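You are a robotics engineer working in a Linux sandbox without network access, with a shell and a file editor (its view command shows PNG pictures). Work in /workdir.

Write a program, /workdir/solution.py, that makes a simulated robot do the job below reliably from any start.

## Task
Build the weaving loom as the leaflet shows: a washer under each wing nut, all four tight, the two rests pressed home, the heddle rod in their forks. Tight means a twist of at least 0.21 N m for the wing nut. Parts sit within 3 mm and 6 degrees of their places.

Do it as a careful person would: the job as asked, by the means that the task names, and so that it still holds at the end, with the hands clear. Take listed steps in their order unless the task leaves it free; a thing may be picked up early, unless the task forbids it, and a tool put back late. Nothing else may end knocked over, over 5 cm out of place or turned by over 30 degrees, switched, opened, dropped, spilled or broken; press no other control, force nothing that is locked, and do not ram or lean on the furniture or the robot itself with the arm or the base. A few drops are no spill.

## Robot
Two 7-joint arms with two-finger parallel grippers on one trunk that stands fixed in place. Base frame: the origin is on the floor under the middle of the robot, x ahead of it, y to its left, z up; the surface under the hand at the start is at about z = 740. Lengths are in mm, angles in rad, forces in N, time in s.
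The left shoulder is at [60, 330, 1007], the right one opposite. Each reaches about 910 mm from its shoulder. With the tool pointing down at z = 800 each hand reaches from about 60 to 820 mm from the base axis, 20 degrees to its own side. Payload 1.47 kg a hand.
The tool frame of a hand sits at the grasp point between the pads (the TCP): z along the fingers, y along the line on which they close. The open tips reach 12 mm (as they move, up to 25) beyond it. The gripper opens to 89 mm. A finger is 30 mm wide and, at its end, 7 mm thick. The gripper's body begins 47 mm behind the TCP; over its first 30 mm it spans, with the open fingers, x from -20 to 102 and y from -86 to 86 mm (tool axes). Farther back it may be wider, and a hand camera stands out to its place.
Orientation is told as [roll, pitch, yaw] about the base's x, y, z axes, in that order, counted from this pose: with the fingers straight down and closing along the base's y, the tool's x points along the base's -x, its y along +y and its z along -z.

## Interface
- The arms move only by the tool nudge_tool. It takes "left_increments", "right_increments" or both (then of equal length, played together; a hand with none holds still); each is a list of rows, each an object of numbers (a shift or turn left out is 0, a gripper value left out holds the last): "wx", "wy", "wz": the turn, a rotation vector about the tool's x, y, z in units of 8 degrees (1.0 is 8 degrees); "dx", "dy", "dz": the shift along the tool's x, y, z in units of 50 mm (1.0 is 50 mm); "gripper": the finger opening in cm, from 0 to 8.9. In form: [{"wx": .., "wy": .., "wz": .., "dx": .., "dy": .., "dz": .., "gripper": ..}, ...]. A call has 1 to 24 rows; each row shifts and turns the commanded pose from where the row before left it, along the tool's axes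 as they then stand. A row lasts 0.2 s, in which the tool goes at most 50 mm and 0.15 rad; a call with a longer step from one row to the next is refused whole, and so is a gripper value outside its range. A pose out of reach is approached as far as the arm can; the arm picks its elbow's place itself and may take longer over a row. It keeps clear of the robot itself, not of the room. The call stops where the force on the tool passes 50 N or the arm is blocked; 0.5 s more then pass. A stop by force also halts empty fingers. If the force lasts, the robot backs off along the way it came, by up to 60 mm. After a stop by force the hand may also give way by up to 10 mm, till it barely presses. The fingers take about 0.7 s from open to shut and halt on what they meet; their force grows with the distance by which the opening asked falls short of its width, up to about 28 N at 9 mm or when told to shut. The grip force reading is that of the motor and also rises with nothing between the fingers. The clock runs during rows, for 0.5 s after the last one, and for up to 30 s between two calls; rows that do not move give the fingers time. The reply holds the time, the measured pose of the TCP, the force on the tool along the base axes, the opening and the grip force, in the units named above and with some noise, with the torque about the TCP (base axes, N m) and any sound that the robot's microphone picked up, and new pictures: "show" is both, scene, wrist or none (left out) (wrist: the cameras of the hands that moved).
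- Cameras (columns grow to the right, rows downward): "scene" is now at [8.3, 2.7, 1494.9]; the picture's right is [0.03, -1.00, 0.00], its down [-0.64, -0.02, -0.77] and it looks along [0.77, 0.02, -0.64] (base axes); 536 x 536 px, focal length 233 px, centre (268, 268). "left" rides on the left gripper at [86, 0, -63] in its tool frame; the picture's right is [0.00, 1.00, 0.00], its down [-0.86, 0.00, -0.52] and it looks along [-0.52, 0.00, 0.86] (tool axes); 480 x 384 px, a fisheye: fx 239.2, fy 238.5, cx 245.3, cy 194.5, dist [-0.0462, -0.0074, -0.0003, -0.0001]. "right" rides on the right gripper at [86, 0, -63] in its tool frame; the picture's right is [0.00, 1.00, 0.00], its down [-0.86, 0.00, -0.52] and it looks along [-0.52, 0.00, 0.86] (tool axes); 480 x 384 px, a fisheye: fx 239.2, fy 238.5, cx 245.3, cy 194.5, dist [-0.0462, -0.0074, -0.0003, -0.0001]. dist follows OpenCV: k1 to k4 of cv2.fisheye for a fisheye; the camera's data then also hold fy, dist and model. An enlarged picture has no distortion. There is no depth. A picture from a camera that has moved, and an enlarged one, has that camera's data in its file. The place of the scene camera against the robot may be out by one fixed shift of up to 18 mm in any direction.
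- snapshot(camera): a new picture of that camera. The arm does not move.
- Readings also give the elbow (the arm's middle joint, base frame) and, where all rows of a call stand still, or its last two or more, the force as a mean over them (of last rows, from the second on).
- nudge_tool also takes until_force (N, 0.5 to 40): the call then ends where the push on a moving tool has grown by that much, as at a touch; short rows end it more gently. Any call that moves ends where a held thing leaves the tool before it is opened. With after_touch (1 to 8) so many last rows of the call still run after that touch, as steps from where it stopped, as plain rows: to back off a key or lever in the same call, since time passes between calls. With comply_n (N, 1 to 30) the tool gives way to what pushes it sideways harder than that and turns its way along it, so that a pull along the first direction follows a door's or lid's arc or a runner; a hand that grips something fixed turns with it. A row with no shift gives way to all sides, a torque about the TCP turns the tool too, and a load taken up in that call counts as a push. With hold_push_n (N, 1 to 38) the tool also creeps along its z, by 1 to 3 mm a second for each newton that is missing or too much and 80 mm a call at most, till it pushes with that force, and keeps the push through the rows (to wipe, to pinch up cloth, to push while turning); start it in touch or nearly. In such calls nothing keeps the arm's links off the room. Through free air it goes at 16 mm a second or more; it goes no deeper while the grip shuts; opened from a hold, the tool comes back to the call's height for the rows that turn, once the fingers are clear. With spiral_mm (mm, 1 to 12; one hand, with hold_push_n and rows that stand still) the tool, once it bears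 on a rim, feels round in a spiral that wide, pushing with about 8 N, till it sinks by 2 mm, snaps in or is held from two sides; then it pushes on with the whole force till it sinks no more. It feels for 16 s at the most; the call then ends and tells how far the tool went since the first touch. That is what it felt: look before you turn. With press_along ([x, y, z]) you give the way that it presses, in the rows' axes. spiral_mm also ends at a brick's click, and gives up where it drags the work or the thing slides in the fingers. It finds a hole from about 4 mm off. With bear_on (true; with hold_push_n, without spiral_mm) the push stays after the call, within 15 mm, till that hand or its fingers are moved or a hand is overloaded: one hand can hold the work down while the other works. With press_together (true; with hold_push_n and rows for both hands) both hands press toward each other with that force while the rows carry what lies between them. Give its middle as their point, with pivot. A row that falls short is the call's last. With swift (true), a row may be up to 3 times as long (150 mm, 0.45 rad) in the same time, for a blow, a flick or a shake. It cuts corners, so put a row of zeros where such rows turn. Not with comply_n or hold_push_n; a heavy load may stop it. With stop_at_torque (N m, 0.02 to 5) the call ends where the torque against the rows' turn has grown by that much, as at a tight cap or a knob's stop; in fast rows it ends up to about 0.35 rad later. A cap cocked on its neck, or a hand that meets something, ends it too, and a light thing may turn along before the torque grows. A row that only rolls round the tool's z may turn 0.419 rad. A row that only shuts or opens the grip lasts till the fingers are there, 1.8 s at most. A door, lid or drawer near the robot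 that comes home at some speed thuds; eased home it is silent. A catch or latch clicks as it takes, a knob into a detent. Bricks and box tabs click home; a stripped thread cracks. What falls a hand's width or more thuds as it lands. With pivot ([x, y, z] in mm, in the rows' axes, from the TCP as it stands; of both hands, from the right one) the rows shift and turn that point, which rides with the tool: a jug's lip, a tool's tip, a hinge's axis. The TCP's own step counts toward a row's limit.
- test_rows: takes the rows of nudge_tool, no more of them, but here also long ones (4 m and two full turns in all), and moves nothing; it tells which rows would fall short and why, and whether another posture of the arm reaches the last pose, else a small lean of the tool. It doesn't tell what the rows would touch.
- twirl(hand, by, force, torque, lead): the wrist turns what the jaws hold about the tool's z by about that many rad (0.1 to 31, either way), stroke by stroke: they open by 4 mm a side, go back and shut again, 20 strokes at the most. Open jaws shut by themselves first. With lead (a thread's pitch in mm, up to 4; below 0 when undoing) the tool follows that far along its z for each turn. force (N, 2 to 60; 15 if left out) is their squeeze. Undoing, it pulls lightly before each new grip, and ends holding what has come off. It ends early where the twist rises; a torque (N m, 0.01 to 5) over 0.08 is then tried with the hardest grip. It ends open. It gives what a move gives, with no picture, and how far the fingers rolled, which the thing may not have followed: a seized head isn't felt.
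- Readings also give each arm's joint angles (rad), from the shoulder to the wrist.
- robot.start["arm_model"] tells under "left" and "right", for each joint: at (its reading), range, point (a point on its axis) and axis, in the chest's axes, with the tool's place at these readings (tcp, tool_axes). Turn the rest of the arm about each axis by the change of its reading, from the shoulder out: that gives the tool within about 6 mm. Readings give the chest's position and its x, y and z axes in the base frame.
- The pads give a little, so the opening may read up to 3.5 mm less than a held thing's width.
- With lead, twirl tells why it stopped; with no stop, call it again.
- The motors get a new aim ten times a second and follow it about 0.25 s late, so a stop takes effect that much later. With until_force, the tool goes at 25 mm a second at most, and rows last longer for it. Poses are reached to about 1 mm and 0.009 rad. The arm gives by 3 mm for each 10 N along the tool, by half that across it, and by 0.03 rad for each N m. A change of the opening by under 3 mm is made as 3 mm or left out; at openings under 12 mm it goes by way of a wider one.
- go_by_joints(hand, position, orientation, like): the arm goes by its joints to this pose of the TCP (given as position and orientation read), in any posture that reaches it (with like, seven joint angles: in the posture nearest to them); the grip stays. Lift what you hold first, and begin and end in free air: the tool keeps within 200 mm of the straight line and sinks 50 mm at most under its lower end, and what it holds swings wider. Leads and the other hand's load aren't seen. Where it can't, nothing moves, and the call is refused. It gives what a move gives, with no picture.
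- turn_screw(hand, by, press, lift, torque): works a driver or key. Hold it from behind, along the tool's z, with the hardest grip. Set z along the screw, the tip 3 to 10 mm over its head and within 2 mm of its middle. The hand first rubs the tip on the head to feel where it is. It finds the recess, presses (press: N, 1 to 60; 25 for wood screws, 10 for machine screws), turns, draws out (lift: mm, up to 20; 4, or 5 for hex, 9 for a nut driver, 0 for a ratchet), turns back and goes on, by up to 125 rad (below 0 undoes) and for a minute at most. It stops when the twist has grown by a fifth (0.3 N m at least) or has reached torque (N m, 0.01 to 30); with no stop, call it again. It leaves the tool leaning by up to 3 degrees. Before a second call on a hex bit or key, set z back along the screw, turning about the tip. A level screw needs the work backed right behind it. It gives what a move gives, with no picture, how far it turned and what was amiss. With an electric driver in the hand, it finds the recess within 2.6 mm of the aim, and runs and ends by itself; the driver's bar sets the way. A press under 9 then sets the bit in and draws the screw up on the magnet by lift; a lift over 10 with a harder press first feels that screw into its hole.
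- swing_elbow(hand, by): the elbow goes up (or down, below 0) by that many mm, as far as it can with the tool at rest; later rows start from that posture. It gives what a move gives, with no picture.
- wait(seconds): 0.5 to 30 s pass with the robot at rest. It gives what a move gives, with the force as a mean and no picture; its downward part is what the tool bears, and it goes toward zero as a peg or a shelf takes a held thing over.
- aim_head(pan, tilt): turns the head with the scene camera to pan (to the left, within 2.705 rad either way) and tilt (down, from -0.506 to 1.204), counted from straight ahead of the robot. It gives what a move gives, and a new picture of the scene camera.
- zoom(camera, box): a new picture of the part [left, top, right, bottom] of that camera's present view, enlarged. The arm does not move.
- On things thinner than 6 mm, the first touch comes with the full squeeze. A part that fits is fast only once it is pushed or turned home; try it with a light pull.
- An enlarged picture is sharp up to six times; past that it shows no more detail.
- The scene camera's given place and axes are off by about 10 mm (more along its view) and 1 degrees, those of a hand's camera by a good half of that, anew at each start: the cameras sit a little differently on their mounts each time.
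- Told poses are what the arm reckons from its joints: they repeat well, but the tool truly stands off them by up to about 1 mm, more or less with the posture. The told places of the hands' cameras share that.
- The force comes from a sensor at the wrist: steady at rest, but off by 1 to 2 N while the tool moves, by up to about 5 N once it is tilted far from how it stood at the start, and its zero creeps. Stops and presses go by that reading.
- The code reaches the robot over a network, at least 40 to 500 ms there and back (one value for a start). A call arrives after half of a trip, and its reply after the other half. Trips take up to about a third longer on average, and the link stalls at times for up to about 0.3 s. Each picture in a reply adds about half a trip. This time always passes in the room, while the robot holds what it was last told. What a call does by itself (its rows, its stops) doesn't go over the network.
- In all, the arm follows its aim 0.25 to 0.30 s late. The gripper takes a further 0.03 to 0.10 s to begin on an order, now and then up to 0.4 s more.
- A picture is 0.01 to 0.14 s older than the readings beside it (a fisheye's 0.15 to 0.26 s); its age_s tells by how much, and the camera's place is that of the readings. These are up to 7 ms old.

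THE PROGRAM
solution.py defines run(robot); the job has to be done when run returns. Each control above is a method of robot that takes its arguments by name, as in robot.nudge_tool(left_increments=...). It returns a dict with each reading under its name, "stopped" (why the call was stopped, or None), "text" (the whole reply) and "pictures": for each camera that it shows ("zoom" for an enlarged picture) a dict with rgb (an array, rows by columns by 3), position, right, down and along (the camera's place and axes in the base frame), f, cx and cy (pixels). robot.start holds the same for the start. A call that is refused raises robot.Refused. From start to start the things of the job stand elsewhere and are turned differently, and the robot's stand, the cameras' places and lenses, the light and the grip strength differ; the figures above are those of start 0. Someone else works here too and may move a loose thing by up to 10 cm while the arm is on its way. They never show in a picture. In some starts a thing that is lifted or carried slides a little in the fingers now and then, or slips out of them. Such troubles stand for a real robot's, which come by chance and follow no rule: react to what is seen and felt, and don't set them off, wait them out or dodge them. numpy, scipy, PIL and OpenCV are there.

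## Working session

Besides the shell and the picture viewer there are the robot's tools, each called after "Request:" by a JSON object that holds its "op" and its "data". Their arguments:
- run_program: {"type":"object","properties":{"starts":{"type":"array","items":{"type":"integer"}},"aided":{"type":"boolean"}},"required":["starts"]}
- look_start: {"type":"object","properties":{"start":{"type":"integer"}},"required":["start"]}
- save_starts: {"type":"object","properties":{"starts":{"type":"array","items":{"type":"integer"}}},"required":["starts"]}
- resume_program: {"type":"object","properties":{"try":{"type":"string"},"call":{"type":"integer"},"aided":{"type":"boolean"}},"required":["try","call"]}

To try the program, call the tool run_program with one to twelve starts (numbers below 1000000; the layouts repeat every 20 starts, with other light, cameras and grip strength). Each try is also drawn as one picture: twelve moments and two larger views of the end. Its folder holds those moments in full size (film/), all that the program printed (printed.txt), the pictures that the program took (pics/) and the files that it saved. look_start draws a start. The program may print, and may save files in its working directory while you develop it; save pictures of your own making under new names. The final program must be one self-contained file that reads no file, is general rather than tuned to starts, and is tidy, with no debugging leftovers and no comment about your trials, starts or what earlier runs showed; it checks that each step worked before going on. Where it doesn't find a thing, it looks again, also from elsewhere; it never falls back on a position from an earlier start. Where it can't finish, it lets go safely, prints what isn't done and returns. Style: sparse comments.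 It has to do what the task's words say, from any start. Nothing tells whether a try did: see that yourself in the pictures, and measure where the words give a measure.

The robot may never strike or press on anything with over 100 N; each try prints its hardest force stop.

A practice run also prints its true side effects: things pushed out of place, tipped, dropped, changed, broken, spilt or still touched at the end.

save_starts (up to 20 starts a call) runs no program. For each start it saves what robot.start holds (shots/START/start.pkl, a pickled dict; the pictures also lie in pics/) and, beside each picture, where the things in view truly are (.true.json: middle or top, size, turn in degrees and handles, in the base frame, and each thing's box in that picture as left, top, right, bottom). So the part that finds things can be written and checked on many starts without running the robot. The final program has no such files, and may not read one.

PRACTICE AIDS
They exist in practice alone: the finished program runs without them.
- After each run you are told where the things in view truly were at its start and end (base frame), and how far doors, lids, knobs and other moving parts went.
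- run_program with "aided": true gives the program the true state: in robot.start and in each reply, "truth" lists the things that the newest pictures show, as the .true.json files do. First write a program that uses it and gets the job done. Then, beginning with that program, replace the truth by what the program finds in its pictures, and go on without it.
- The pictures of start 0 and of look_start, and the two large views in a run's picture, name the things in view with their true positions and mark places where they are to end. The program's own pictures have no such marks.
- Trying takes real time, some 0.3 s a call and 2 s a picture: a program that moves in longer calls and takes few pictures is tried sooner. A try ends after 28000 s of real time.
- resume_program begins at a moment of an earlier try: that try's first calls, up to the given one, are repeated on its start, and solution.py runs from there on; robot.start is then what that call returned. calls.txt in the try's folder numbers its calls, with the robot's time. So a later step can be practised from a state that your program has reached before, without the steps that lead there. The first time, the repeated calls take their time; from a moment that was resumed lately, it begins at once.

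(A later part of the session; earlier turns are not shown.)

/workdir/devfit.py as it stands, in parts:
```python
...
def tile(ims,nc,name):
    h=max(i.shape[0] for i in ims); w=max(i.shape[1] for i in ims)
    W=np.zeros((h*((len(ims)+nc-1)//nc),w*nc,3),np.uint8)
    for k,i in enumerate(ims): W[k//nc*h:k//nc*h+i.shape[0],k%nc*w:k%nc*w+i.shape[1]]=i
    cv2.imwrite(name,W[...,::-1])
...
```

```bash
cd /workdir && ls && cat runs/009_start0/dev.log
```

```text
__pycache__
base.py
build.sh
cal1.py
cal2.py
cal3.py
cal4.py
cal5.py
dev.py
devfit.py
fing.py
geom.py
hand.py
kin.py
mont.py
parts.py
pics
prog.py
runs
shots
solution.py
start0
tmp
left 0.9873873873873874 [-0.63 -5.05  1.92 -1.34  0.09 -0.02] 1.0609916910000001
right 0.9964601769911504 [ 0.25 -1.53  3.66  0.27 -0.26  0.04] 1.040735802
skip nutB -1.8 0.2
skip nutB -0.9 -0.3
skip rest -1.8 0.2
skip rest -0.9 -0.3
skip rest 0.9 -0.2
skip rest 1.8 0.2
```

```bash
cd /workdir && cat geom.py parts.py
```

```text
import numpy as np
import cv2
from scipy.spatial import ConvexHull
from scipy.spatial.transform import Rotation as Rot

UP = np.array([0.0, 0.0, 1.0])


def unit(v):
    v = np.asarray(v, float)
    return v / (np.linalg.norm(v, axis=-1, keepdims=True) + 1e-12)


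def turn(vec):
    return Rot.from_rotvec(vec).as_matrix()


def rz(a):
    return turn([0, 0, a])


def frame(R=None, p=(0, 0, 0)):
    T = np.eye(4)
    if R is not None:
        T[:3, :3] = R
    T[:3, 3] = p
    return T


def inv(T):
    return frame(T[:3, :3].T, -T[:3, :3].T @ T[:3, 3])


def apply(T, P):
    return np.asarray(P, float) @ T[:3, :3].T + T[:3, 3]


def wrap(a, period=2 * np.pi):
    return (a + period / 2) % period - period / 2


def box(x, y, z):
    return np.array([[a, b, c] for a in x for b in y for c in z], float)


def ring(r, z, x=0.0, y=0.0, n=32):
    a = np.arange(n) * 2 * np.pi / n
    return np.stack([x + r * np.cos(a), y + r * np.sin(a), np.full(n, float(z))], 1)


def lathe(profile, x=0.0, y=0.0, n=32):
    return np.vstack([ring(r, z, x, y, n) for r, z in profile])


def prism(outline_xz, half_y):
    return np.array([[x, s * half_y, z] for x, z in outline_xz for s in (-1, 1)], float)


class Shape:
    """A union of convex parts, with the rims of its holes as extra edges."""

    def __init__(self, parts, rims=(), tint=None, only=None):
        self.tint, self.only = tint, only
        self.parts = [np.asarray(p, float) for p in parts]
        self.planes, edges, n1, n2, owner = [], [], [], [], []
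        first = 0
        for k, p in enumerate(self.parts):
            hull = ConvexHull(p)
            eq = hull.equations
            self.planes.append(eq[np.unique(eq.round(5), axis=0, return_index=True)[1]])
            for f, (tri, near) in enumerate(zip(hull.simplices, hull.neighbors)):
                for c, g in enumerate(near):
                    if g > f and eq[f, :3] @ eq[g, :3] < 0.9999:
                        edges.append(first + np.delete(tri, c))
                        n1.append(eq[f, :3]), n2.append(eq[g, :3]), owner.append(k)
            first += len(p)
        for pts, normal in rims:
            for i in range(len(pts)):
                edges.append([first + i, first + (i + 1) % len(pts)])
                n1.append(normal), n2.append(normal), owner.append(-1)
            first += len(pts)
        self.V = np.vstack(self.parts + [pts for pts, _ in rims])
        self.E, self.owner = np.array(edges), np.array(owner)
        self.n1, self.n2 = np.array(n1, float), np.array(n2, float)
        self.sharp = ((self.n1 * self.n2).sum(1) < 0.8) | (self.owner < 0)
        self.centres = np.array([p.mean(0) for p in self.parts] + [np.zeros(3)])

    def blocks(self, eye, P, reach=1.0, grow=-0.03):
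        """Which of the lines from eye to P, cut off at that share of their length, pass through it."""
        hit = np.zeros(len(P), bool)
        for eq in self.planes:
            start = eq[:, :3] @ eye + eq[:, 3] - grow
            rate = (P - eye) @ eq[:, :3].T
            t = -start / np.where(np.abs(rate) < 1e-9, 1e-9, rate)
            enter = np.where(rate < 0, t, 0).max(1)
            leave = np.where(rate >= 0, t, reach).min(1)
            hit |= enter < np.minimum(leave, reach)
        return hit

    def gap(self, P):
        """A lower bound on the distance of each point from it; below 0 inside."""
        return np.min([(P @ eq[:, :3].T + eq[:, 3]).max(1) for eq in self.planes], 0)


class View:
    """A picture with its camera; fix is the camera's true pose in its told frame."""

    def __init__(self, pic, fix=np.eye(4)):
        self.rgb = np.asarray(pic['rgb'])
        axes = np.stack([pic['right'], pic['down'], pic['along']], 1)
        self.told = frame(Rot.from_matrix(axes).as_matrix(), pic['position'])
        self.T = self.told @ fix
        self.f = np.array([pic['f'], pic.get('fy', pic['f'])])
        self.c = np.array([pic['cx'], pic['cy']]) - 0.5
        self.k = np.asarray(pic['dist']) if pic.get('model') == 'fisheye' else None
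        self.size = np.array(self.rgb.shape[1::-1])
        self.smooth = cv2.GaussianBlur(self.rgb.astype(np.float32), (0, 0), 0.8)
        self.hidden_by = []

    def bend(self, t):
        return t * (1 + sum(k * t ** (2 * i + 2) for i, k in enumerate(self.k)))

    def pixels(self, Q):
        if self.k is None:
            return self.c + self.f * Q[..., :2] / np.maximum(Q[..., 2:], 1e-3)
        r = np.linalg.norm(Q[..., :2], axis=-1, keepdims=True) + 1e-9
        return self.c + self.f * Q[..., :2] / r * self.bend(np.minimum(np.arctan2(r, Q[..., 2:]), 1.5))

    def project(self, P):
        return self.pixels(apply(inv(self.T), P))

    def rays(self, uv):
        q = (np.asarray(uv, float) - self.c) / self.f
        if self.k is not None:
            r = np.linalg.norm(q, axis=-1, keepdims=True) + 1e-9
            t = np.linspace(0, 1.5, 300)
            q = q / r * np.tan(np.interp(r, self.bend(t), t))
        return unit(np.concatenate([q, np.ones_like(q[..., :1])], -1)) @ self.T[:3, :3].T

    def on_plane(self, uv, z):
        d = self.rays(uv)
        return self.T[:3, 3] + d * (z - self.T[2, 3]) / np.minimum(d[..., 2:], -1e-3)

    def inside(self, uv, margin=2):
        return ((uv > margin) & (uv < self.size - 1 - margin)).all(-1)

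    def sees(self, P, grow=1.5):
        ok = self.inside(self.project(P))
        for shape, T in self.hidden_by:
            back = inv(T)
            ok &= ~shape.blocks(apply(back, self.T[:3, 3]), apply(back, P), grow=grow)
        return ok

    def scale(self, P):
        """Pixels per mm at P."""
        q = apply(inv(self.T), P)
        return self.f[0] / (q[2] if self.k is None else np.linalg.norm(q))


def sample(image, uv):
    flat = uv.reshape(-1, 2).astype(np.float32)
    rows = np.zeros((-(-len(flat) // 1024) * 1024, 2), np.float32)
    rows[:len(flat)] = flat
    out = cv2.remap(image, rows.reshape(-1, 1024, 2), None, cv2.INTER_LINEAR, borderMode=cv2.BORDER_REPLICATE)
    return out.reshape(len(rows), -1)[:len(flat)].reshape(uv.shape[:-1] + image.shape[2:])


def edge_points(view, shape, T, step=5.0, creases=True):
    """Points on the edges of the shape that the view shows: edge, share along it, picture normal, on the outline."""
    eye = apply(inv(T), view.T[:3, 3])
    A, B = shape.V[shape.E[:, 0]], shape.V[shape.E[:, 1]]
    to_eye = unit(eye - A)
    f1, f2 = (shape.n1 * to_eye).sum(1), (shape.n2 * to_eye).sum(1)
    border = (f1 > 0) != (f2 > 0)
    crease = shape.sharp & (np.minimum(f1, f2) > 0.2) & ((shape.owner < 0) | creases)
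    e = np.flatnonzero(border | crease)
    length = np.linalg.norm(view.project(apply(T, A[e])) - view.project(apply(T, B[e])), axis=1)
    count = np.minimum(length, 1500) / step
    marks = np.cumsum(count)
    at = np.arange(0.5, marks[-1]) if len(e) else np.zeros(0)
    k = np.searchsorted(marks, at)
    e, t = e[k], 1 - (marks[k] - at) / count[k]
    P = A[e] + t[:, None] * (B[e] - A[e])
    keep = view.sees(apply(T, P)) & ~shape.blocks(eye, P)
    e, t, P = e[keep], t[keep], P[keep]
    uv = view.project(apply(T, P))
    along = unit(view.project(apply(T, P + 0.1 * unit(B[e] - A[e]))) - uv)
    normal = np.stack([along[:, 1], -along[:, 0]], 1)
    outward = view.project(apply(T, P + 0.1 * unit(P - shape.centres[shape.owner[e]]))) - uv
    normal *= np.where((normal * outward).sum(1) < 0, -1, 1)[:, None]
    outline = border[e] & ~shape.blocks(eye, P, reach=3.0)
    keep = np.ones(len(P), bool) if shape.only is None else shape.only(P, outline)
    return e[keep], t[keep], P[keep], uv[keep], normal[keep], outline[keep]


def find_edges(view, uv, normal, outline, reach, tint=None):
    """The offset along each normal to the picture's edge, and that edge's weight."""
    s = np.arange(-reach - 1.5, reach + 1.51, 0.5)
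    along = np.stack([-normal[:, 1], normal[:, 0]], 1)
    at = uv[:, None, None] + s[None, :, None, None] * normal[:, None, None] \
        + np.array([-1.5, 0, 1.5])[None, None, :, None] * along[:, None, None]
    colour = sample(view.smooth, at).mean(2)
    slope = np.linalg.norm(colour[:, 2:] - colour[:, :-2], axis=2)
    score = slope / (colour[:, 1:-1].mean(2) + 40)
    if tint is not None:
        level = tint(colour)
        fall = np.pad(level[:, :-4] - level[:, 4:], ((0, 0), (1, 1)), 'edge')
        score = np.where(outline[:, None], score * np.clip(fall / 0.15, 0.02, 1), score)
    s = s[1:-1]
    peak = (slope[:, 1:-1] >= slope[:, :-2]) & (slope[:, 1:-1] > slope[:, 2:])
    best = (np.sqrt(score[:, 1:-1]) * peak * np.exp(-0.5 * (s[1:-1] / reach) ** 2)).argmax(1) + 1
    i = np.arange(len(uv))
    a, b, c = slope[i, best - 1], slope[i, best], slope[i, best + 1]
    shift = np.clip(0.25 * (a - c) / np.minimum(a - 2 * b + c, -1e-6), -0.5, 0.5)
    weight = np.clip((score[i, best] - 0.02) / 0.1, 0, 1) * peak[i, best - 1]
    return s[best] + shift, weight


def warm(c):
    return np.log((c[..., 0] + 8) / (c[..., 2] + 8))


def dark(c):
    return -np.log(c.mean(-1) + 8)


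def nudged(T, x):
    """T shifted by x[:3] (mm) and turned about its own origin by x[3:6] (0.01 rad), both in the outer axes."""
    return frame(turn(np.asarray(x[3:6]) / 100) @ T[:3, :3], T[:3, 3] + x[:3])


def fit(place, spread, reach, step=4.0, rounds=6):
    """Fits x, which starts at 0 with that spread, so that the shapes of place(x) meet the pictures' edges.

    place(x) lists (view, shape, pose). Returns x and the share of the edges that were met.
    """
    spread = np.maximum(np.asarray(spread, float), 1e-4)
    x = np.zeros(len(spread))
    met = 0.0
    for done in np.minimum(np.arange(rounds) / max(rounds - 2, 1), 1):
        found, total = [], 0.0
        for k, (view, shape, T) in enumerate(place(x)):
            P, uv, normal, outline = edge_points(view, shape, T, step)[2:]
            if len(P) < 4:
                continue
            wide = np.clip(reach * view.scale(apply(T, P.mean(0))), 2, 70) ** (1 - done) * 2 ** done
            offset, weight = find_edges(view, uv, normal, outline, wide, shape.tint)
            share = np.where(outline, 1.0, 0.5)
            found.append((k, P, uv + offset[:, None] * normal, normal, weight * share, np.full(len(P), wide / 4)))
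            total += share.sum()
        if not found:
            return x, 0.0
        weight, width = (np.concatenate([f[i] for f in found]) for i in (4, 5))

        def misses(x):
            items = place(x)
            return np.concatenate([((items[k][0].project(apply(items[k][2], P)) - at) * normal).sum(1)
                                   for k, P, at, normal, _, _ in found])

        r, x0 = misses(x), x.copy()
        J = np.stack([(misses(x + 1e-2 * e) - r) / 1e-2 for e in np.eye(len(x))], 1)
        for _ in range(6):
            now = r + J @ (x - x0)
            w = weight / (1 + (now / width) ** 2) / (3 * width) ** 2
            x = x - np.linalg.solve(J.T @ (w[:, None] * J) + np.diag(spread ** -2), J.T @ (w * now) + x / spread ** 2)
        met = (np.minimum(3 * weight, 1) * np.where(weight > 0, 1, 0) * (np.abs(r + J @ (x - x0)) < 1.3)).sum() / len(weight)
    return x, met


def refine(views, shape, T, spread, reach, **how):
    x, met = fit(lambda x: [(v, shape, nudged(T, x)) for v in views], spread, reach, **how)
    return nudged(T, x), met
from geom import *

TABLE_Z, BOARD_Z = 740.0, 749.0
CAMERA = frame(Rot.from_matrix([[0, -0.8562, -0.5168], [1, 0, 0], [0, -0.5168, 0.8562]]).as_matrix(), [86, 0, -63])


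def tip_depth(opening):
    """How far the finger tips reach beyond the TCP."""
    return np.sqrt(55 ** 2 - (opening / 2 - 8.94) ** 2) - 29.6


def finger_parts(opening):
    def plate(half, end, radius, y0, y1):
        arc = np.linspace(0, np.pi / 2, 5)
        edge = [(s * (half - radius + radius * np.cos(t)), radius * (np.sin(t) - 1) - end) for s in (-1, 1) for t in arc]
        return np.array([[x, y, z] for x, z in edge + [(-half, -38.4), (half, -38.4)] for y in (y0, y1)])

    one = [plate(15.92, 0, 3.84, 2.05, 6.94), plate(14.47, 1.37, 2.26, 0, 2.05), plate(7.83, 7.93, 5.84, 6.94, 13.96)]
    return [(p + [0, opening / 2, tip_depth(opening)]) * [1, s, 1] for p in one for s in (1, -1)]


def finger_shape(opening):
    return Shape(finger_parts(opening), tint=dark, only=lambda P, outline: outline & (P[:, 2] > tip_depth(opening) - 32))


def hand_boxes(opening):
    """Boxes (x, y and z ranges, tool axes) that hold the hand."""
    half, tip = opening / 2, tip_depth(opening)
    boxes = [((-21, 38), (-48, 48), (-75, -47)), ((-38, 38), (-48, 48), (-150, -75)),
             ((-20, 20), (-46 - 0.45 * opening, 46 + 0.45 * opening), (-80, -42)),
             ((70, 104), (-17, 17), (-88, -47)), ((20, 86), (-8, 8), (-110, -62))]
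    for s in (1, -1):
        for x, y, z in ((16, (half, half + 7), (tip - 39, tip)), (8, (half + 7, half + 14), (tip - 39, tip - 8)),
                        (16, (half, half + 24), (-50, tip - 38))):
            boxes.append(((-x, x), tuple(sorted(s * np.array(y))), z))
    return np.array(boxes, float)


BOARD = Shape([box((-180, 180), (-440, 440), (-9, 0))])
STRIP_Y = -245.0
FIXTURES = Shape([box((x - 26, x + 26), (-399, -371), (0, 14)) for x in (-105, 5)]
                 + [box((-145, 85), (STRIP_Y - 4.75, STRIP_Y + 4.75), (0, 8))],
                 [(ring(3.6, 14, x + s, -385), UP) for x in (-105, 5) for s in (-12, 12)], warm)
```

```bash
cd /workdir && cat hand.py dev.py devfit.py build.sh
```

```text
from parts import *

DOWN = np.diag([-1.0, 1.0, -1.0])
LIKED = np.array([0.3, 0.4, 0.0, 1.3, 0.0, 0.9, 0.0])


class Trouble(Exception):
    pass


def pointing(yaw, pitch=0.0, roll=0.0):
    """Tool axes: at yaw 0 the camera is on the far side; pitch leans the hand back from its camera, roll sideways."""
    return rz(yaw + np.pi) @ DOWN @ turn([0, pitch, 0]) @ turn([roll, 0, 0])


def angle_of(R):
    return np.linalg.norm(Rot.from_matrix(R).as_rotvec())


def lifted(T, height):
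    return frame(T[:3, :3], T[:3, 3] + height * UP)


class Arm:
    def __init__(self, model, chest):
        self.at, self.range = np.array(model['at']), np.array(model['range'])
        self.point, self.axis = np.array(model['point']) + chest, unit(model['axis'])
        self.tool = frame(Rot.from_matrix(np.transpose(model['tool_axes'])).as_matrix(), np.add(model['tcp'], chest))
        self.shoulder = self.point[0]
        self.wrist = apply(inv(self.tool), self.point[5])
        self.span = 648.9

    def forward(self, q):
        T, points, axes = np.eye(4), [], []
        for R, p, a in zip(turn(self.axis * (q - self.at)[:, None]), self.point, self.axis):
            points.append(T[:3, :3] @ p + T[:3, 3]), axes.append(T[:3, :3] @ a)
            T = T @ frame(R, p - R @ p)
        return T @ self.tool, np.array(points), np.array(axes)

    def slack(self, T):
        """How much farther the arm could stretch at this pose."""
        z = T[:3, 2]
        d = T[:3, 3] + z * self.wrist[2] - self.shoulder
        return self.span - np.hypot(d @ z, np.linalg.norm(d - (d @ z) * z) - np.hypot(*self.wrist[:2]))

    def solve(self, goal, q, liked=None, rounds=60):
        q = np.array(q, float)
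        for i in range(rounds):
            T, points, axes = self.forward(q)
            e = np.r_[(goal[:3, 3] - T[:3, 3]) / 300, Rot.from_matrix(goal[:3, :3] @ T[:3, :3].T).as_rotvec()]
            settling = liked is not None and i < rounds // 2
            if not settling and np.linalg.norm(e) < 1e-3:
                return q
            J = np.vstack([np.cross(axes, T[:3, 3] - points).T / 300, axes.T])
            back = J.T @ np.linalg.inv(J @ J.T + 5e-4 * np.eye(6))
            d = back @ e
            if settling:
                d += 0.3 * (np.eye(7) - back @ J) @ (liked - q)
            q = np.clip(q + d / max(1, np.abs(d).max() / 0.4), self.range[:, 0] + 0.05, self.range[:, 1] - 0.05)
        return None

    def posture(self, goal):
        """Joint angles for the pose with the elbow up, or None."""
        return self.solve(goal, LIKED, LIKED) if self.slack(goal) > 3 else None


class Hand:
    def __init__(self, robot, state, name):
        self.robot, self.state, self.name = robot, state, name
        self.side = 1 if name == 'left' else -1
        self.arm = Arm(robot.start['arm_model'][name], robot.start['chest position'])
        self.lens = View(robot.start['pictures'][name])
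        self.fix = np.eye(4)
        self.aim = self.pose
        self.rested = True

    def reading(self, what):
        return np.array(self.state[f'{self.name}_{what}'], float)

    @property
    def pose(self):
        return frame(Rot.from_euler('xyz', self.reading('orientation')).as_matrix() @ DOWN, self.reading('position'))

    @property
    def opening(self):
        return float(self.reading('gripper_width'))

    def call(self, control, **args):
        reply = getattr(self.robot, control)(**args)
        self.state.update(reply)
        off = inv(self.aim) @ self.pose
        if np.linalg.norm(off[:3, 3]) > 1.6 or angle_of(off[:3, :3]) > 0.016:
            self.aim = self.pose
        self.rested = control == 'wait'
        return reply

    def play(self, rows, **how):
        for i in range(0, len(rows), 24):
            reply = self.call('nudge_tool', **{f'{self.name}_increments': rows[i:i + 24]}, **how)
            if reply['stopped']:
                self.aim = self.pose
                break
        return reply

    def way(self, start, goal, step, spin=None):
        """Poses along a straight line; the turn about the tool's z goes the way that the wrist has room for."""
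        lean = np.cross(start[:3, 2], goal[:3, 2])
        lean = unit(lean) * np.arctan2(np.linalg.norm(lean), start[:3, 2] @ goal[:3, 2])
        rest = (turn(lean) @ start[:3, :3]).T @ goal[:3, :3]
        roll = np.arctan2(rest[1, 0], rest[0, 0])
        if spin is not None:
            roll = spin + wrap(roll - spin)
        shift = goal[:3, 3] - start[:3, 3]
        n = int(np.ceil(max(np.linalg.norm(shift) / step, np.hypot(np.linalg.norm(lean), roll) / 0.14, 1e-3)))
        return [frame(turn(lean * s) @ start[:3, :3] @ rz(roll * s), start[:3, 3] + shift * s)
                for s in np.arange(1, n + 1) / n]

    def follow(self, poses, **how):
        for i in range(0, len(poses), 24):
            rows = []
            for T in poses[i:i + 24]:
                d = inv(self.aim) @ T
                values = np.r_[d[:3, 3] / 50, Rot.from_matrix(d[:3, :3]).as_rotvec() / np.radians(8)]
                rows.append(dict(zip(('dx', 'dy', 'dz', 'wx', 'wy', 'wz'), map(float, values))))
                self.aim = T
            reply = self.play(rows, **how)
            if reply['stopped']:
                break
        return reply

    def move(self, *goals, step=35.0, spin=None, **how):
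        poses = [self.aim]
        for goal in goals:
            poses += self.way(poses[-1], goal, step, spin)
        return self.follow(poses[1:], **how)

    def jump(self, goal):
        q = self.arm.posture(goal)
        if q is None:
            raise Trouble(f'the {self.name} hand cannot reach {goal[:3, 3].round()}')
        self.call('go_by_joints', hand=self.name, position=goal[:3, 3].tolist(), like=q.tolist(),
                  orientation=Rot.from_matrix(goal[:3, :3] @ DOWN).as_euler('xyz').tolist())
        self.aim = self.pose

    def grip(self, opening):
        self.play([{'gripper': float(np.clip(opening, 0, 89)) / 10}])
        return self.opening

    def rest(self):
        if not self.rested:
            self.call('wait', seconds=0.5)
        return self.reading('mean force')

    def view(self, picture):
        view = View(picture, self.fix)
        view.tool = view.told @ inv(CAMERA)
        view.hidden_by = [(Shape([box(*b) for b in hand_boxes(self.opening)[[0, 2, 5, 6, 7, 8, 9, 10]]]), view.tool)]
        return view

    def zoom(self, left, top, right, bottom):
        self.rest()
        reply = self.robot.zoom(camera=self.name, box=[int(left), int(top), int(right), int(bottom)])
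        return self.view(reply['pictures']['zoom'])

    def snapshot(self):
        self.rest()
        return self.view(self.robot.snapshot(camera=self.name)['pictures'][self.name])

    def look(self, points, margin=8.0):
        """An enlarged picture that holds these points with a margin in mm."""
        self.rest()
        self.lens.T = self.pose @ CAMERA @ self.fix
        points = np.reshape(points, (-1, 3))
        uv = self.lens.project(points)
        half = np.clip(np.ptp(uv, axis=0).max() / 2 + margin * self.lens.scale(points.mean(0)), 36, 150)
        centre = np.clip((uv.min(0) + uv.max(0)) / 2, half, self.lens.size - half)
        return self.zoom(*(centre - half), *(centre + half))

    def calibrate(self):
        """Finds how the camera sits on its mount from the outlines of the fingers."""
        self.move(frame(pointing(np.pi, -0.6), [370, 230 * self.side, 900]))
        self.finger_views = []
        for opening, area in ((20, (160, 200, 330, 370)), (50, (150, 194, 340, 384)), (89, (120, 134, 370, 384))):
            self.grip(opening)
            view = self.zoom(*area)
            view.hidden_by = []
            self.finger_views.append((view, finger_shape(self.opening)))
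        best = max((self.fit_mount([], fix=frame(p=[x, y, 0]), reach=9)
                    for x, y in ((0, 0), (6, 0), (-6, 0), (0, 7), (0, -7))), key=lambda found: found[-1])
        self.fix, _, met = self.fit_mount([], best[0], reach=1)
        return met

    def fit_mount(self, board_views, fix, board=np.eye(4), reach=1.0):
        def place(x):
            to_told = inv(nudged(fix, x))
            items = [(v, shape, v.T @ to_told @ inv(CAMERA)) for v, shape in self.finger_views]
            moved = nudged(board, np.r_[x[6:8], 0, 0, 0, x[8]])
            return items + [(v, shape, v.T @ to_told @ inv(v.told) @ moved) for v in board_views for shape in (BOARD, FIXTURES)]

        x, met = fit(place, [8, 8, 8, 1, 1, 1, 5, 5, 1], reach, rounds=7)
        return nudged(fix, x), nudged(board, np.r_[x[6:8], 0, 0, 0, x[8]]), met
import pickle, os, time, traceback
np.set_printoptions(precision=2, suppress=True, linewidth=200)
_LOG = open('dev.log', 'w')
KEPT = []
def say(*a):
    print(*a, file=_LOG, flush=True)
def keep(tag, view, **more):
    KEPT.append(dict(tag=tag, rgb=view.rgb, T=view.T, told=view.told, f=view.f, c=view.c, k=view.k, tool=getattr(view,'tool',None), **more))
def dump():
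    pickle.dump(KEPT, open('log.pkl', 'wb'))
def six(T):
    return np.r_[T[:3,3], Rot.from_matrix(T[:3,:3]).as_rotvec()*100]
def true_board(robot):
    t = [t for t in robot.start['truth'] if t['name']=='heddle rod'][0]['centre']
    return frame(p=[t[0]+10, t[1]+187, 749.])
def eye_pose(target, yaw, pitch, dist, up=0.15):
    R = pointing(yaw, pitch); Rc = R @ CAMERA[:3,:3]
    return frame(R, np.array(target,float) - dist*unit(Rc@[0,-up,1]) - R@CAMERA[:3,3])
from geom import *
import pickle
from scipy.optimize import least_squares
def p6(x): return frame(turn(np.array(x[3:6])/100), x[:3])
def draw(view, items, sc=2, step=3):
    im=cv2.resize(view.rgb,None,fx=sc,fy=sc,interpolation=cv2.INTER_CUBIC).copy()
    for shape,T in items:
        e,t,P,uv,n,o=edge_points(view,shape,T,step)
        for q,oo in zip(uv,o):
            q=np.round((q+0.5)*sc-0.5).astype(int); cv2.circle(im,tuple(int(a) for a in q),0 if sc<2 else 1,(255,0,0) if oo else (0,255,0),-1)
    return im
def tile(ims,nc,name):
    h=max(i.shape[0] for i in ims); w=max(i.shape[1] for i in ims)
    W=np.zeros((h*((len(ims)+nc-1)//nc),w*nc,3),np.uint8)
    for k,i in enumerate(ims): W[k//nc*h:k//nc*h+i.shape[0],k%nc*w:k%nc*w+i.shape[1]]=i
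    cv2.imwrite(name,W[...,::-1])
def bundle(views, x0, scene, reaches=(12,8,5,3,2,2), prior=None, verbose=True, creases=True, step=5, keep=None):
    """scene(x, full) -> (list of cam poses, list of (Shape or V, T, view idx list or None, tint))"""
    x=np.array(x0,float); x0=x.copy()
    for reach in reaches:
        cams,items=scene(x,True); obs=[]
        for vi,v in enumerate(views):
            v.T=cams[vi]
            for k,(shape,T,vs,tint) in enumerate(items):
                if vs is not None and vi not in vs: continue
                e,t,P,uv,n,o=edge_points(v,shape,T,step,creases)
                if len(e)<3: continue
                d,w=find_edges(v,uv,n,o,reach,tint)
                g=w>0
                if keep is not None: g&=keep(vi,k,P,o)
                obs.append((vi,k,shape.E[e[g]],t[g],(uv+d[:,None]*n)[g],n[g],w[g]))
        def res(x,split=False):
            cams,items=scene(x,False); out=[]
            for vi,k,E,t,q,n,w in obs:
                V,T=items[k][:2]
                if isinstance(V,Shape): V=V.V
                P=V[E[:,0]]+t[:,None]*(V[E[:,1]]-V[E[:,0]])
                out.append(((views[vi].pixels(apply(inv(cams[vi])@T,P))-q)*n).sum(1)*(1 if split else w))
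            if split: return out
            if prior is not None: out.append((x-x0)/prior)
            return np.concatenate(out)
        n_pr=0 if prior is None else len(x)
        for it in range(4):
            r=res(x); J=np.stack([(res(x+1e-3*e)-r)/1e-3 for e in np.eye(len(x))],1) if it==0 else J
            W=1/(1+(r/(reach/4))**2)
            if n_pr: W[-n_pr:]=1
            H=J.T@(W[:,None]*J)
            x=x-np.linalg.solve(H+1e-6*np.eye(len(x)),J.T@(W*r))
        bundle.sd=np.sqrt(np.diag(np.linalg.inv(H+1e-6*np.eye(len(x)))))*0.3
        r=np.concatenate(res(x,True))
        if verbose: print(reach,len(r),'med',np.median(abs(r)).round(3),'inl',(abs(r)<1).mean().round(2))
    cams,items=scene(x,True)
    for v,c in zip(views,cams): v.T=c
    return x,items
def warm(c): return np.log((c[...,0]+8)/(c[...,2]+8))
def unkeep(d):
    v=View.__new__(View); v.rgb=d['rgb']; v.T=d['T']; v.told=d['told']; v.f=d['f']; v.c=d['c']; v.k=d['k']; v.tool=d['tool']
    v.size=np.array(v.rgb.shape[1::-1]); v.smooth=cv2.GaussianBlur(v.rgb.astype(np.float32),(0,0),0.8); v.hidden_by=[]
    if 'opening' in d:
        from parts import hand_boxes
        v.hidden_by=[(Shape([box(*b) for b in hand_boxes(d['opening'])[[0,2,5,6,7,8,9,10]]]),v.tool)]
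    return v
np.set_printoptions(precision=2,suppress=True,linewidth=170)
#!/bin/bash
# usage: build.sh files...  -> solution.py
cat "$@" | grep -v '^from \(geom\|parts\|hand\|see\|job\|plan\) import' > solution.py
```

```bash
cd /workdir && cat prog.py && python3 -c "
from devfit import *
L=pickle.load(open('runs/009_start0/log.pkl','rb'))
for i,d in enumerate(L): print(i,d['tag'],d['rgb'].shape,d['f'],[k for k in d if k not in ('tag','rgb','T','told','f','c','k','tool')])
tile([d['rgb'] for d in L if d['tag'].startswith('nut')],5,'tmp/a.png')
tile([d['rgb'] for d in L if d['tag'] in ('rest','washer','rod')],5,'tmp/b.png')
tile([d['rgb'] for d in L if d['tag'] in ('stud','mid','railall')],5,'tmp/c.png')
tile([d['rgb'] for d in L if d['tag'] in ('beam','beamall')],5,'tmp/d.png')
"; ls start0 start0/pics
```

```text
def run(robot):
    st = dict(robot.start); L, R = Hand(robot, st, 'left'), Hand(robot, st, 'right')
    for h in (L, R):
        t=time.process_time(); met = h.calibrate(); say(h.name, met, six(h.fix), time.process_time()-t)
    def tour(h, tag, P, size, poses, dist=135):
        for i,(yaw,pitch) in enumerate(poses):
            T = eye_pose(P, yaw, pitch, dist)
            T[2,3] = max(T[2,3], 822)
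            if h.arm.posture(T) is None: say('skip',tag,yaw,pitch); continue
            if i==0 or np.linalg.norm(h.pose[:3,3]-T[:3,3])>250: h.jump(lifted(T,60))
            h.move(T, spin=None)
            keep(tag, h.look(P, size), opening=h.opening)
    poses=[(-1.8,0.2),(-0.9,-0.3),(0,0.3),(0.9,-0.2),(1.8,0.2)]
    L.jump(frame(pointing(0),[400,480,1000]))
    tour(R,'nutA',[691,-229,754],22,poses)
    tour(R,'nutB',[741,-239,755],22,poses)
    tour(R,'nutC',[627,-329,748],22,poses)
    tour(R,'rest',[765,-305,757],36,poses,150)
    tour(R,'washer',[569,-125,758],14,poses)
    tour(R,'rod',[590,-67,760],32,poses)
    R.jump(frame(pointing(0),[400,-480,1000]))
    c,s=np.cos(np.radians(11)),np.sin(np.radians(11))
    tour(L,'stud',[660-120*c,229-120*s,780],32,poses,150)
    tour(L,'mid',[660,229,769],32,poses)
    tour(L,'beam',[570,385,765],32,poses)
    tour(L,'railall',[660,229,769],150,[(1.7,-0.3),(-1.5,-0.3)],280)
    tour(L,'beamall',[659,385,765],120,[(1.7,-0.3),(-1.5,-0.3)],250)
    dump()
0 nutA (480, 480, 3) [1500.3 1500.3] ['opening']
1 nutA (480, 480, 3) [1363.7 1363.7] ['opening']
2 nutA (480, 480, 3) [1516.9 1516.9] ['opening']
3 nutA (480, 480, 3) [1361.5 1361.5] ['opening']
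4 nutA (480, 480, 3) [1500.3 1500.3] ['opening']
5 nutB (480, 480, 3) [1516.9 1516.9] ['opening']
6 nutB (480, 480, 3) [1363.7 1363.7] ['opening']
7 nutB (480, 480, 3) [1484.1 1484.1] ['opening']
8 nutC (480, 480, 3) [1508.6 1508.6] ['opening']
9 nutC (480, 480, 3) [1396.1 1396.1] ['opening']
10 nutC (480, 480, 3) [1508.6 1508.6] ['opening']
11 nutC (480, 480, 3) [1384.4 1384.4] ['opening']
12 nutC (480, 480, 3) [1505.8 1505.8] ['opening']
13 rest (480, 480, 3) [891.5 891.5] ['opening']
14 washer (480, 480, 3) [1516.9 1516.9] ['opening']
15 washer (480, 480, 3) [1525.4 1525.4] ['opening']
16 washer (480, 480, 3) [1519.7 1519.7] ['opening']
17 washer (480, 480, 3) [1525.4 1525.4] ['opening']
18 washer (480, 480, 3) [1514.2 1514.2] ['opening']
19 rod (480, 480, 3) [962.2 962.2] ['opening']
20 rod (480, 480, 3) [901.2 901.2] ['opening']
21 rod (480, 480, 3) [1004.5 1004.5] ['opening']
22 rod (480, 480, 3) [902.2 902.2] ['opening']
23 rod (480, 480, 3) [962.2 962.2] ['opening']
24 stud (480, 480, 3) [1030.9 1030.9] ['opening']
25 stud (480, 480, 3) [1036.1 1036.1] ['opening']
26 stud (480, 480, 3) [1030.9 1030.9] ['opening']
27 stud (480, 480, 3) [1041.3 1041.3] ['opening']
28 stud (480, 480, 3) [1038.7 1038.7] ['opening']
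29 mid (480, 480, 3) [920.3 920.3] ['opening']
30 mid (480, 480, 3) [922.4 922.4] ['opening']
31 mid (480, 480, 3) [956.7 956.7] ['opening']
32 mid (480, 480, 3) [921.3 921.3] ['opening']
33 mid (480, 480, 3) [920.3 920.3] ['opening']
34 beam (480, 480, 3) [941.3 941.3] ['opening']
35 beam (480, 480, 3) [914.2 914.2] ['opening']
36 beam (480, 480, 3) [973.6 973.6] ['opening']
37 beam (480, 480, 3) [914.2 914.2] ['opening']
38 beam (480, 480, 3) [929.7 929.7] ['opening']
39 railall (480, 480, 3) [296.2 296.2] ['opening']
40 railall (480, 480, 3) [234.8 234.8] ['opening']
41 beamall (480, 480, 3) [360.8 360.8] ['opening']
42 beamall (480, 480, 3) [328.3 328.3] ['opening']
start0:
pics

start0/pics:
000_left.json
000_left.png
000_right.json
000_right.png
000_scene.json
000_scene.png
```

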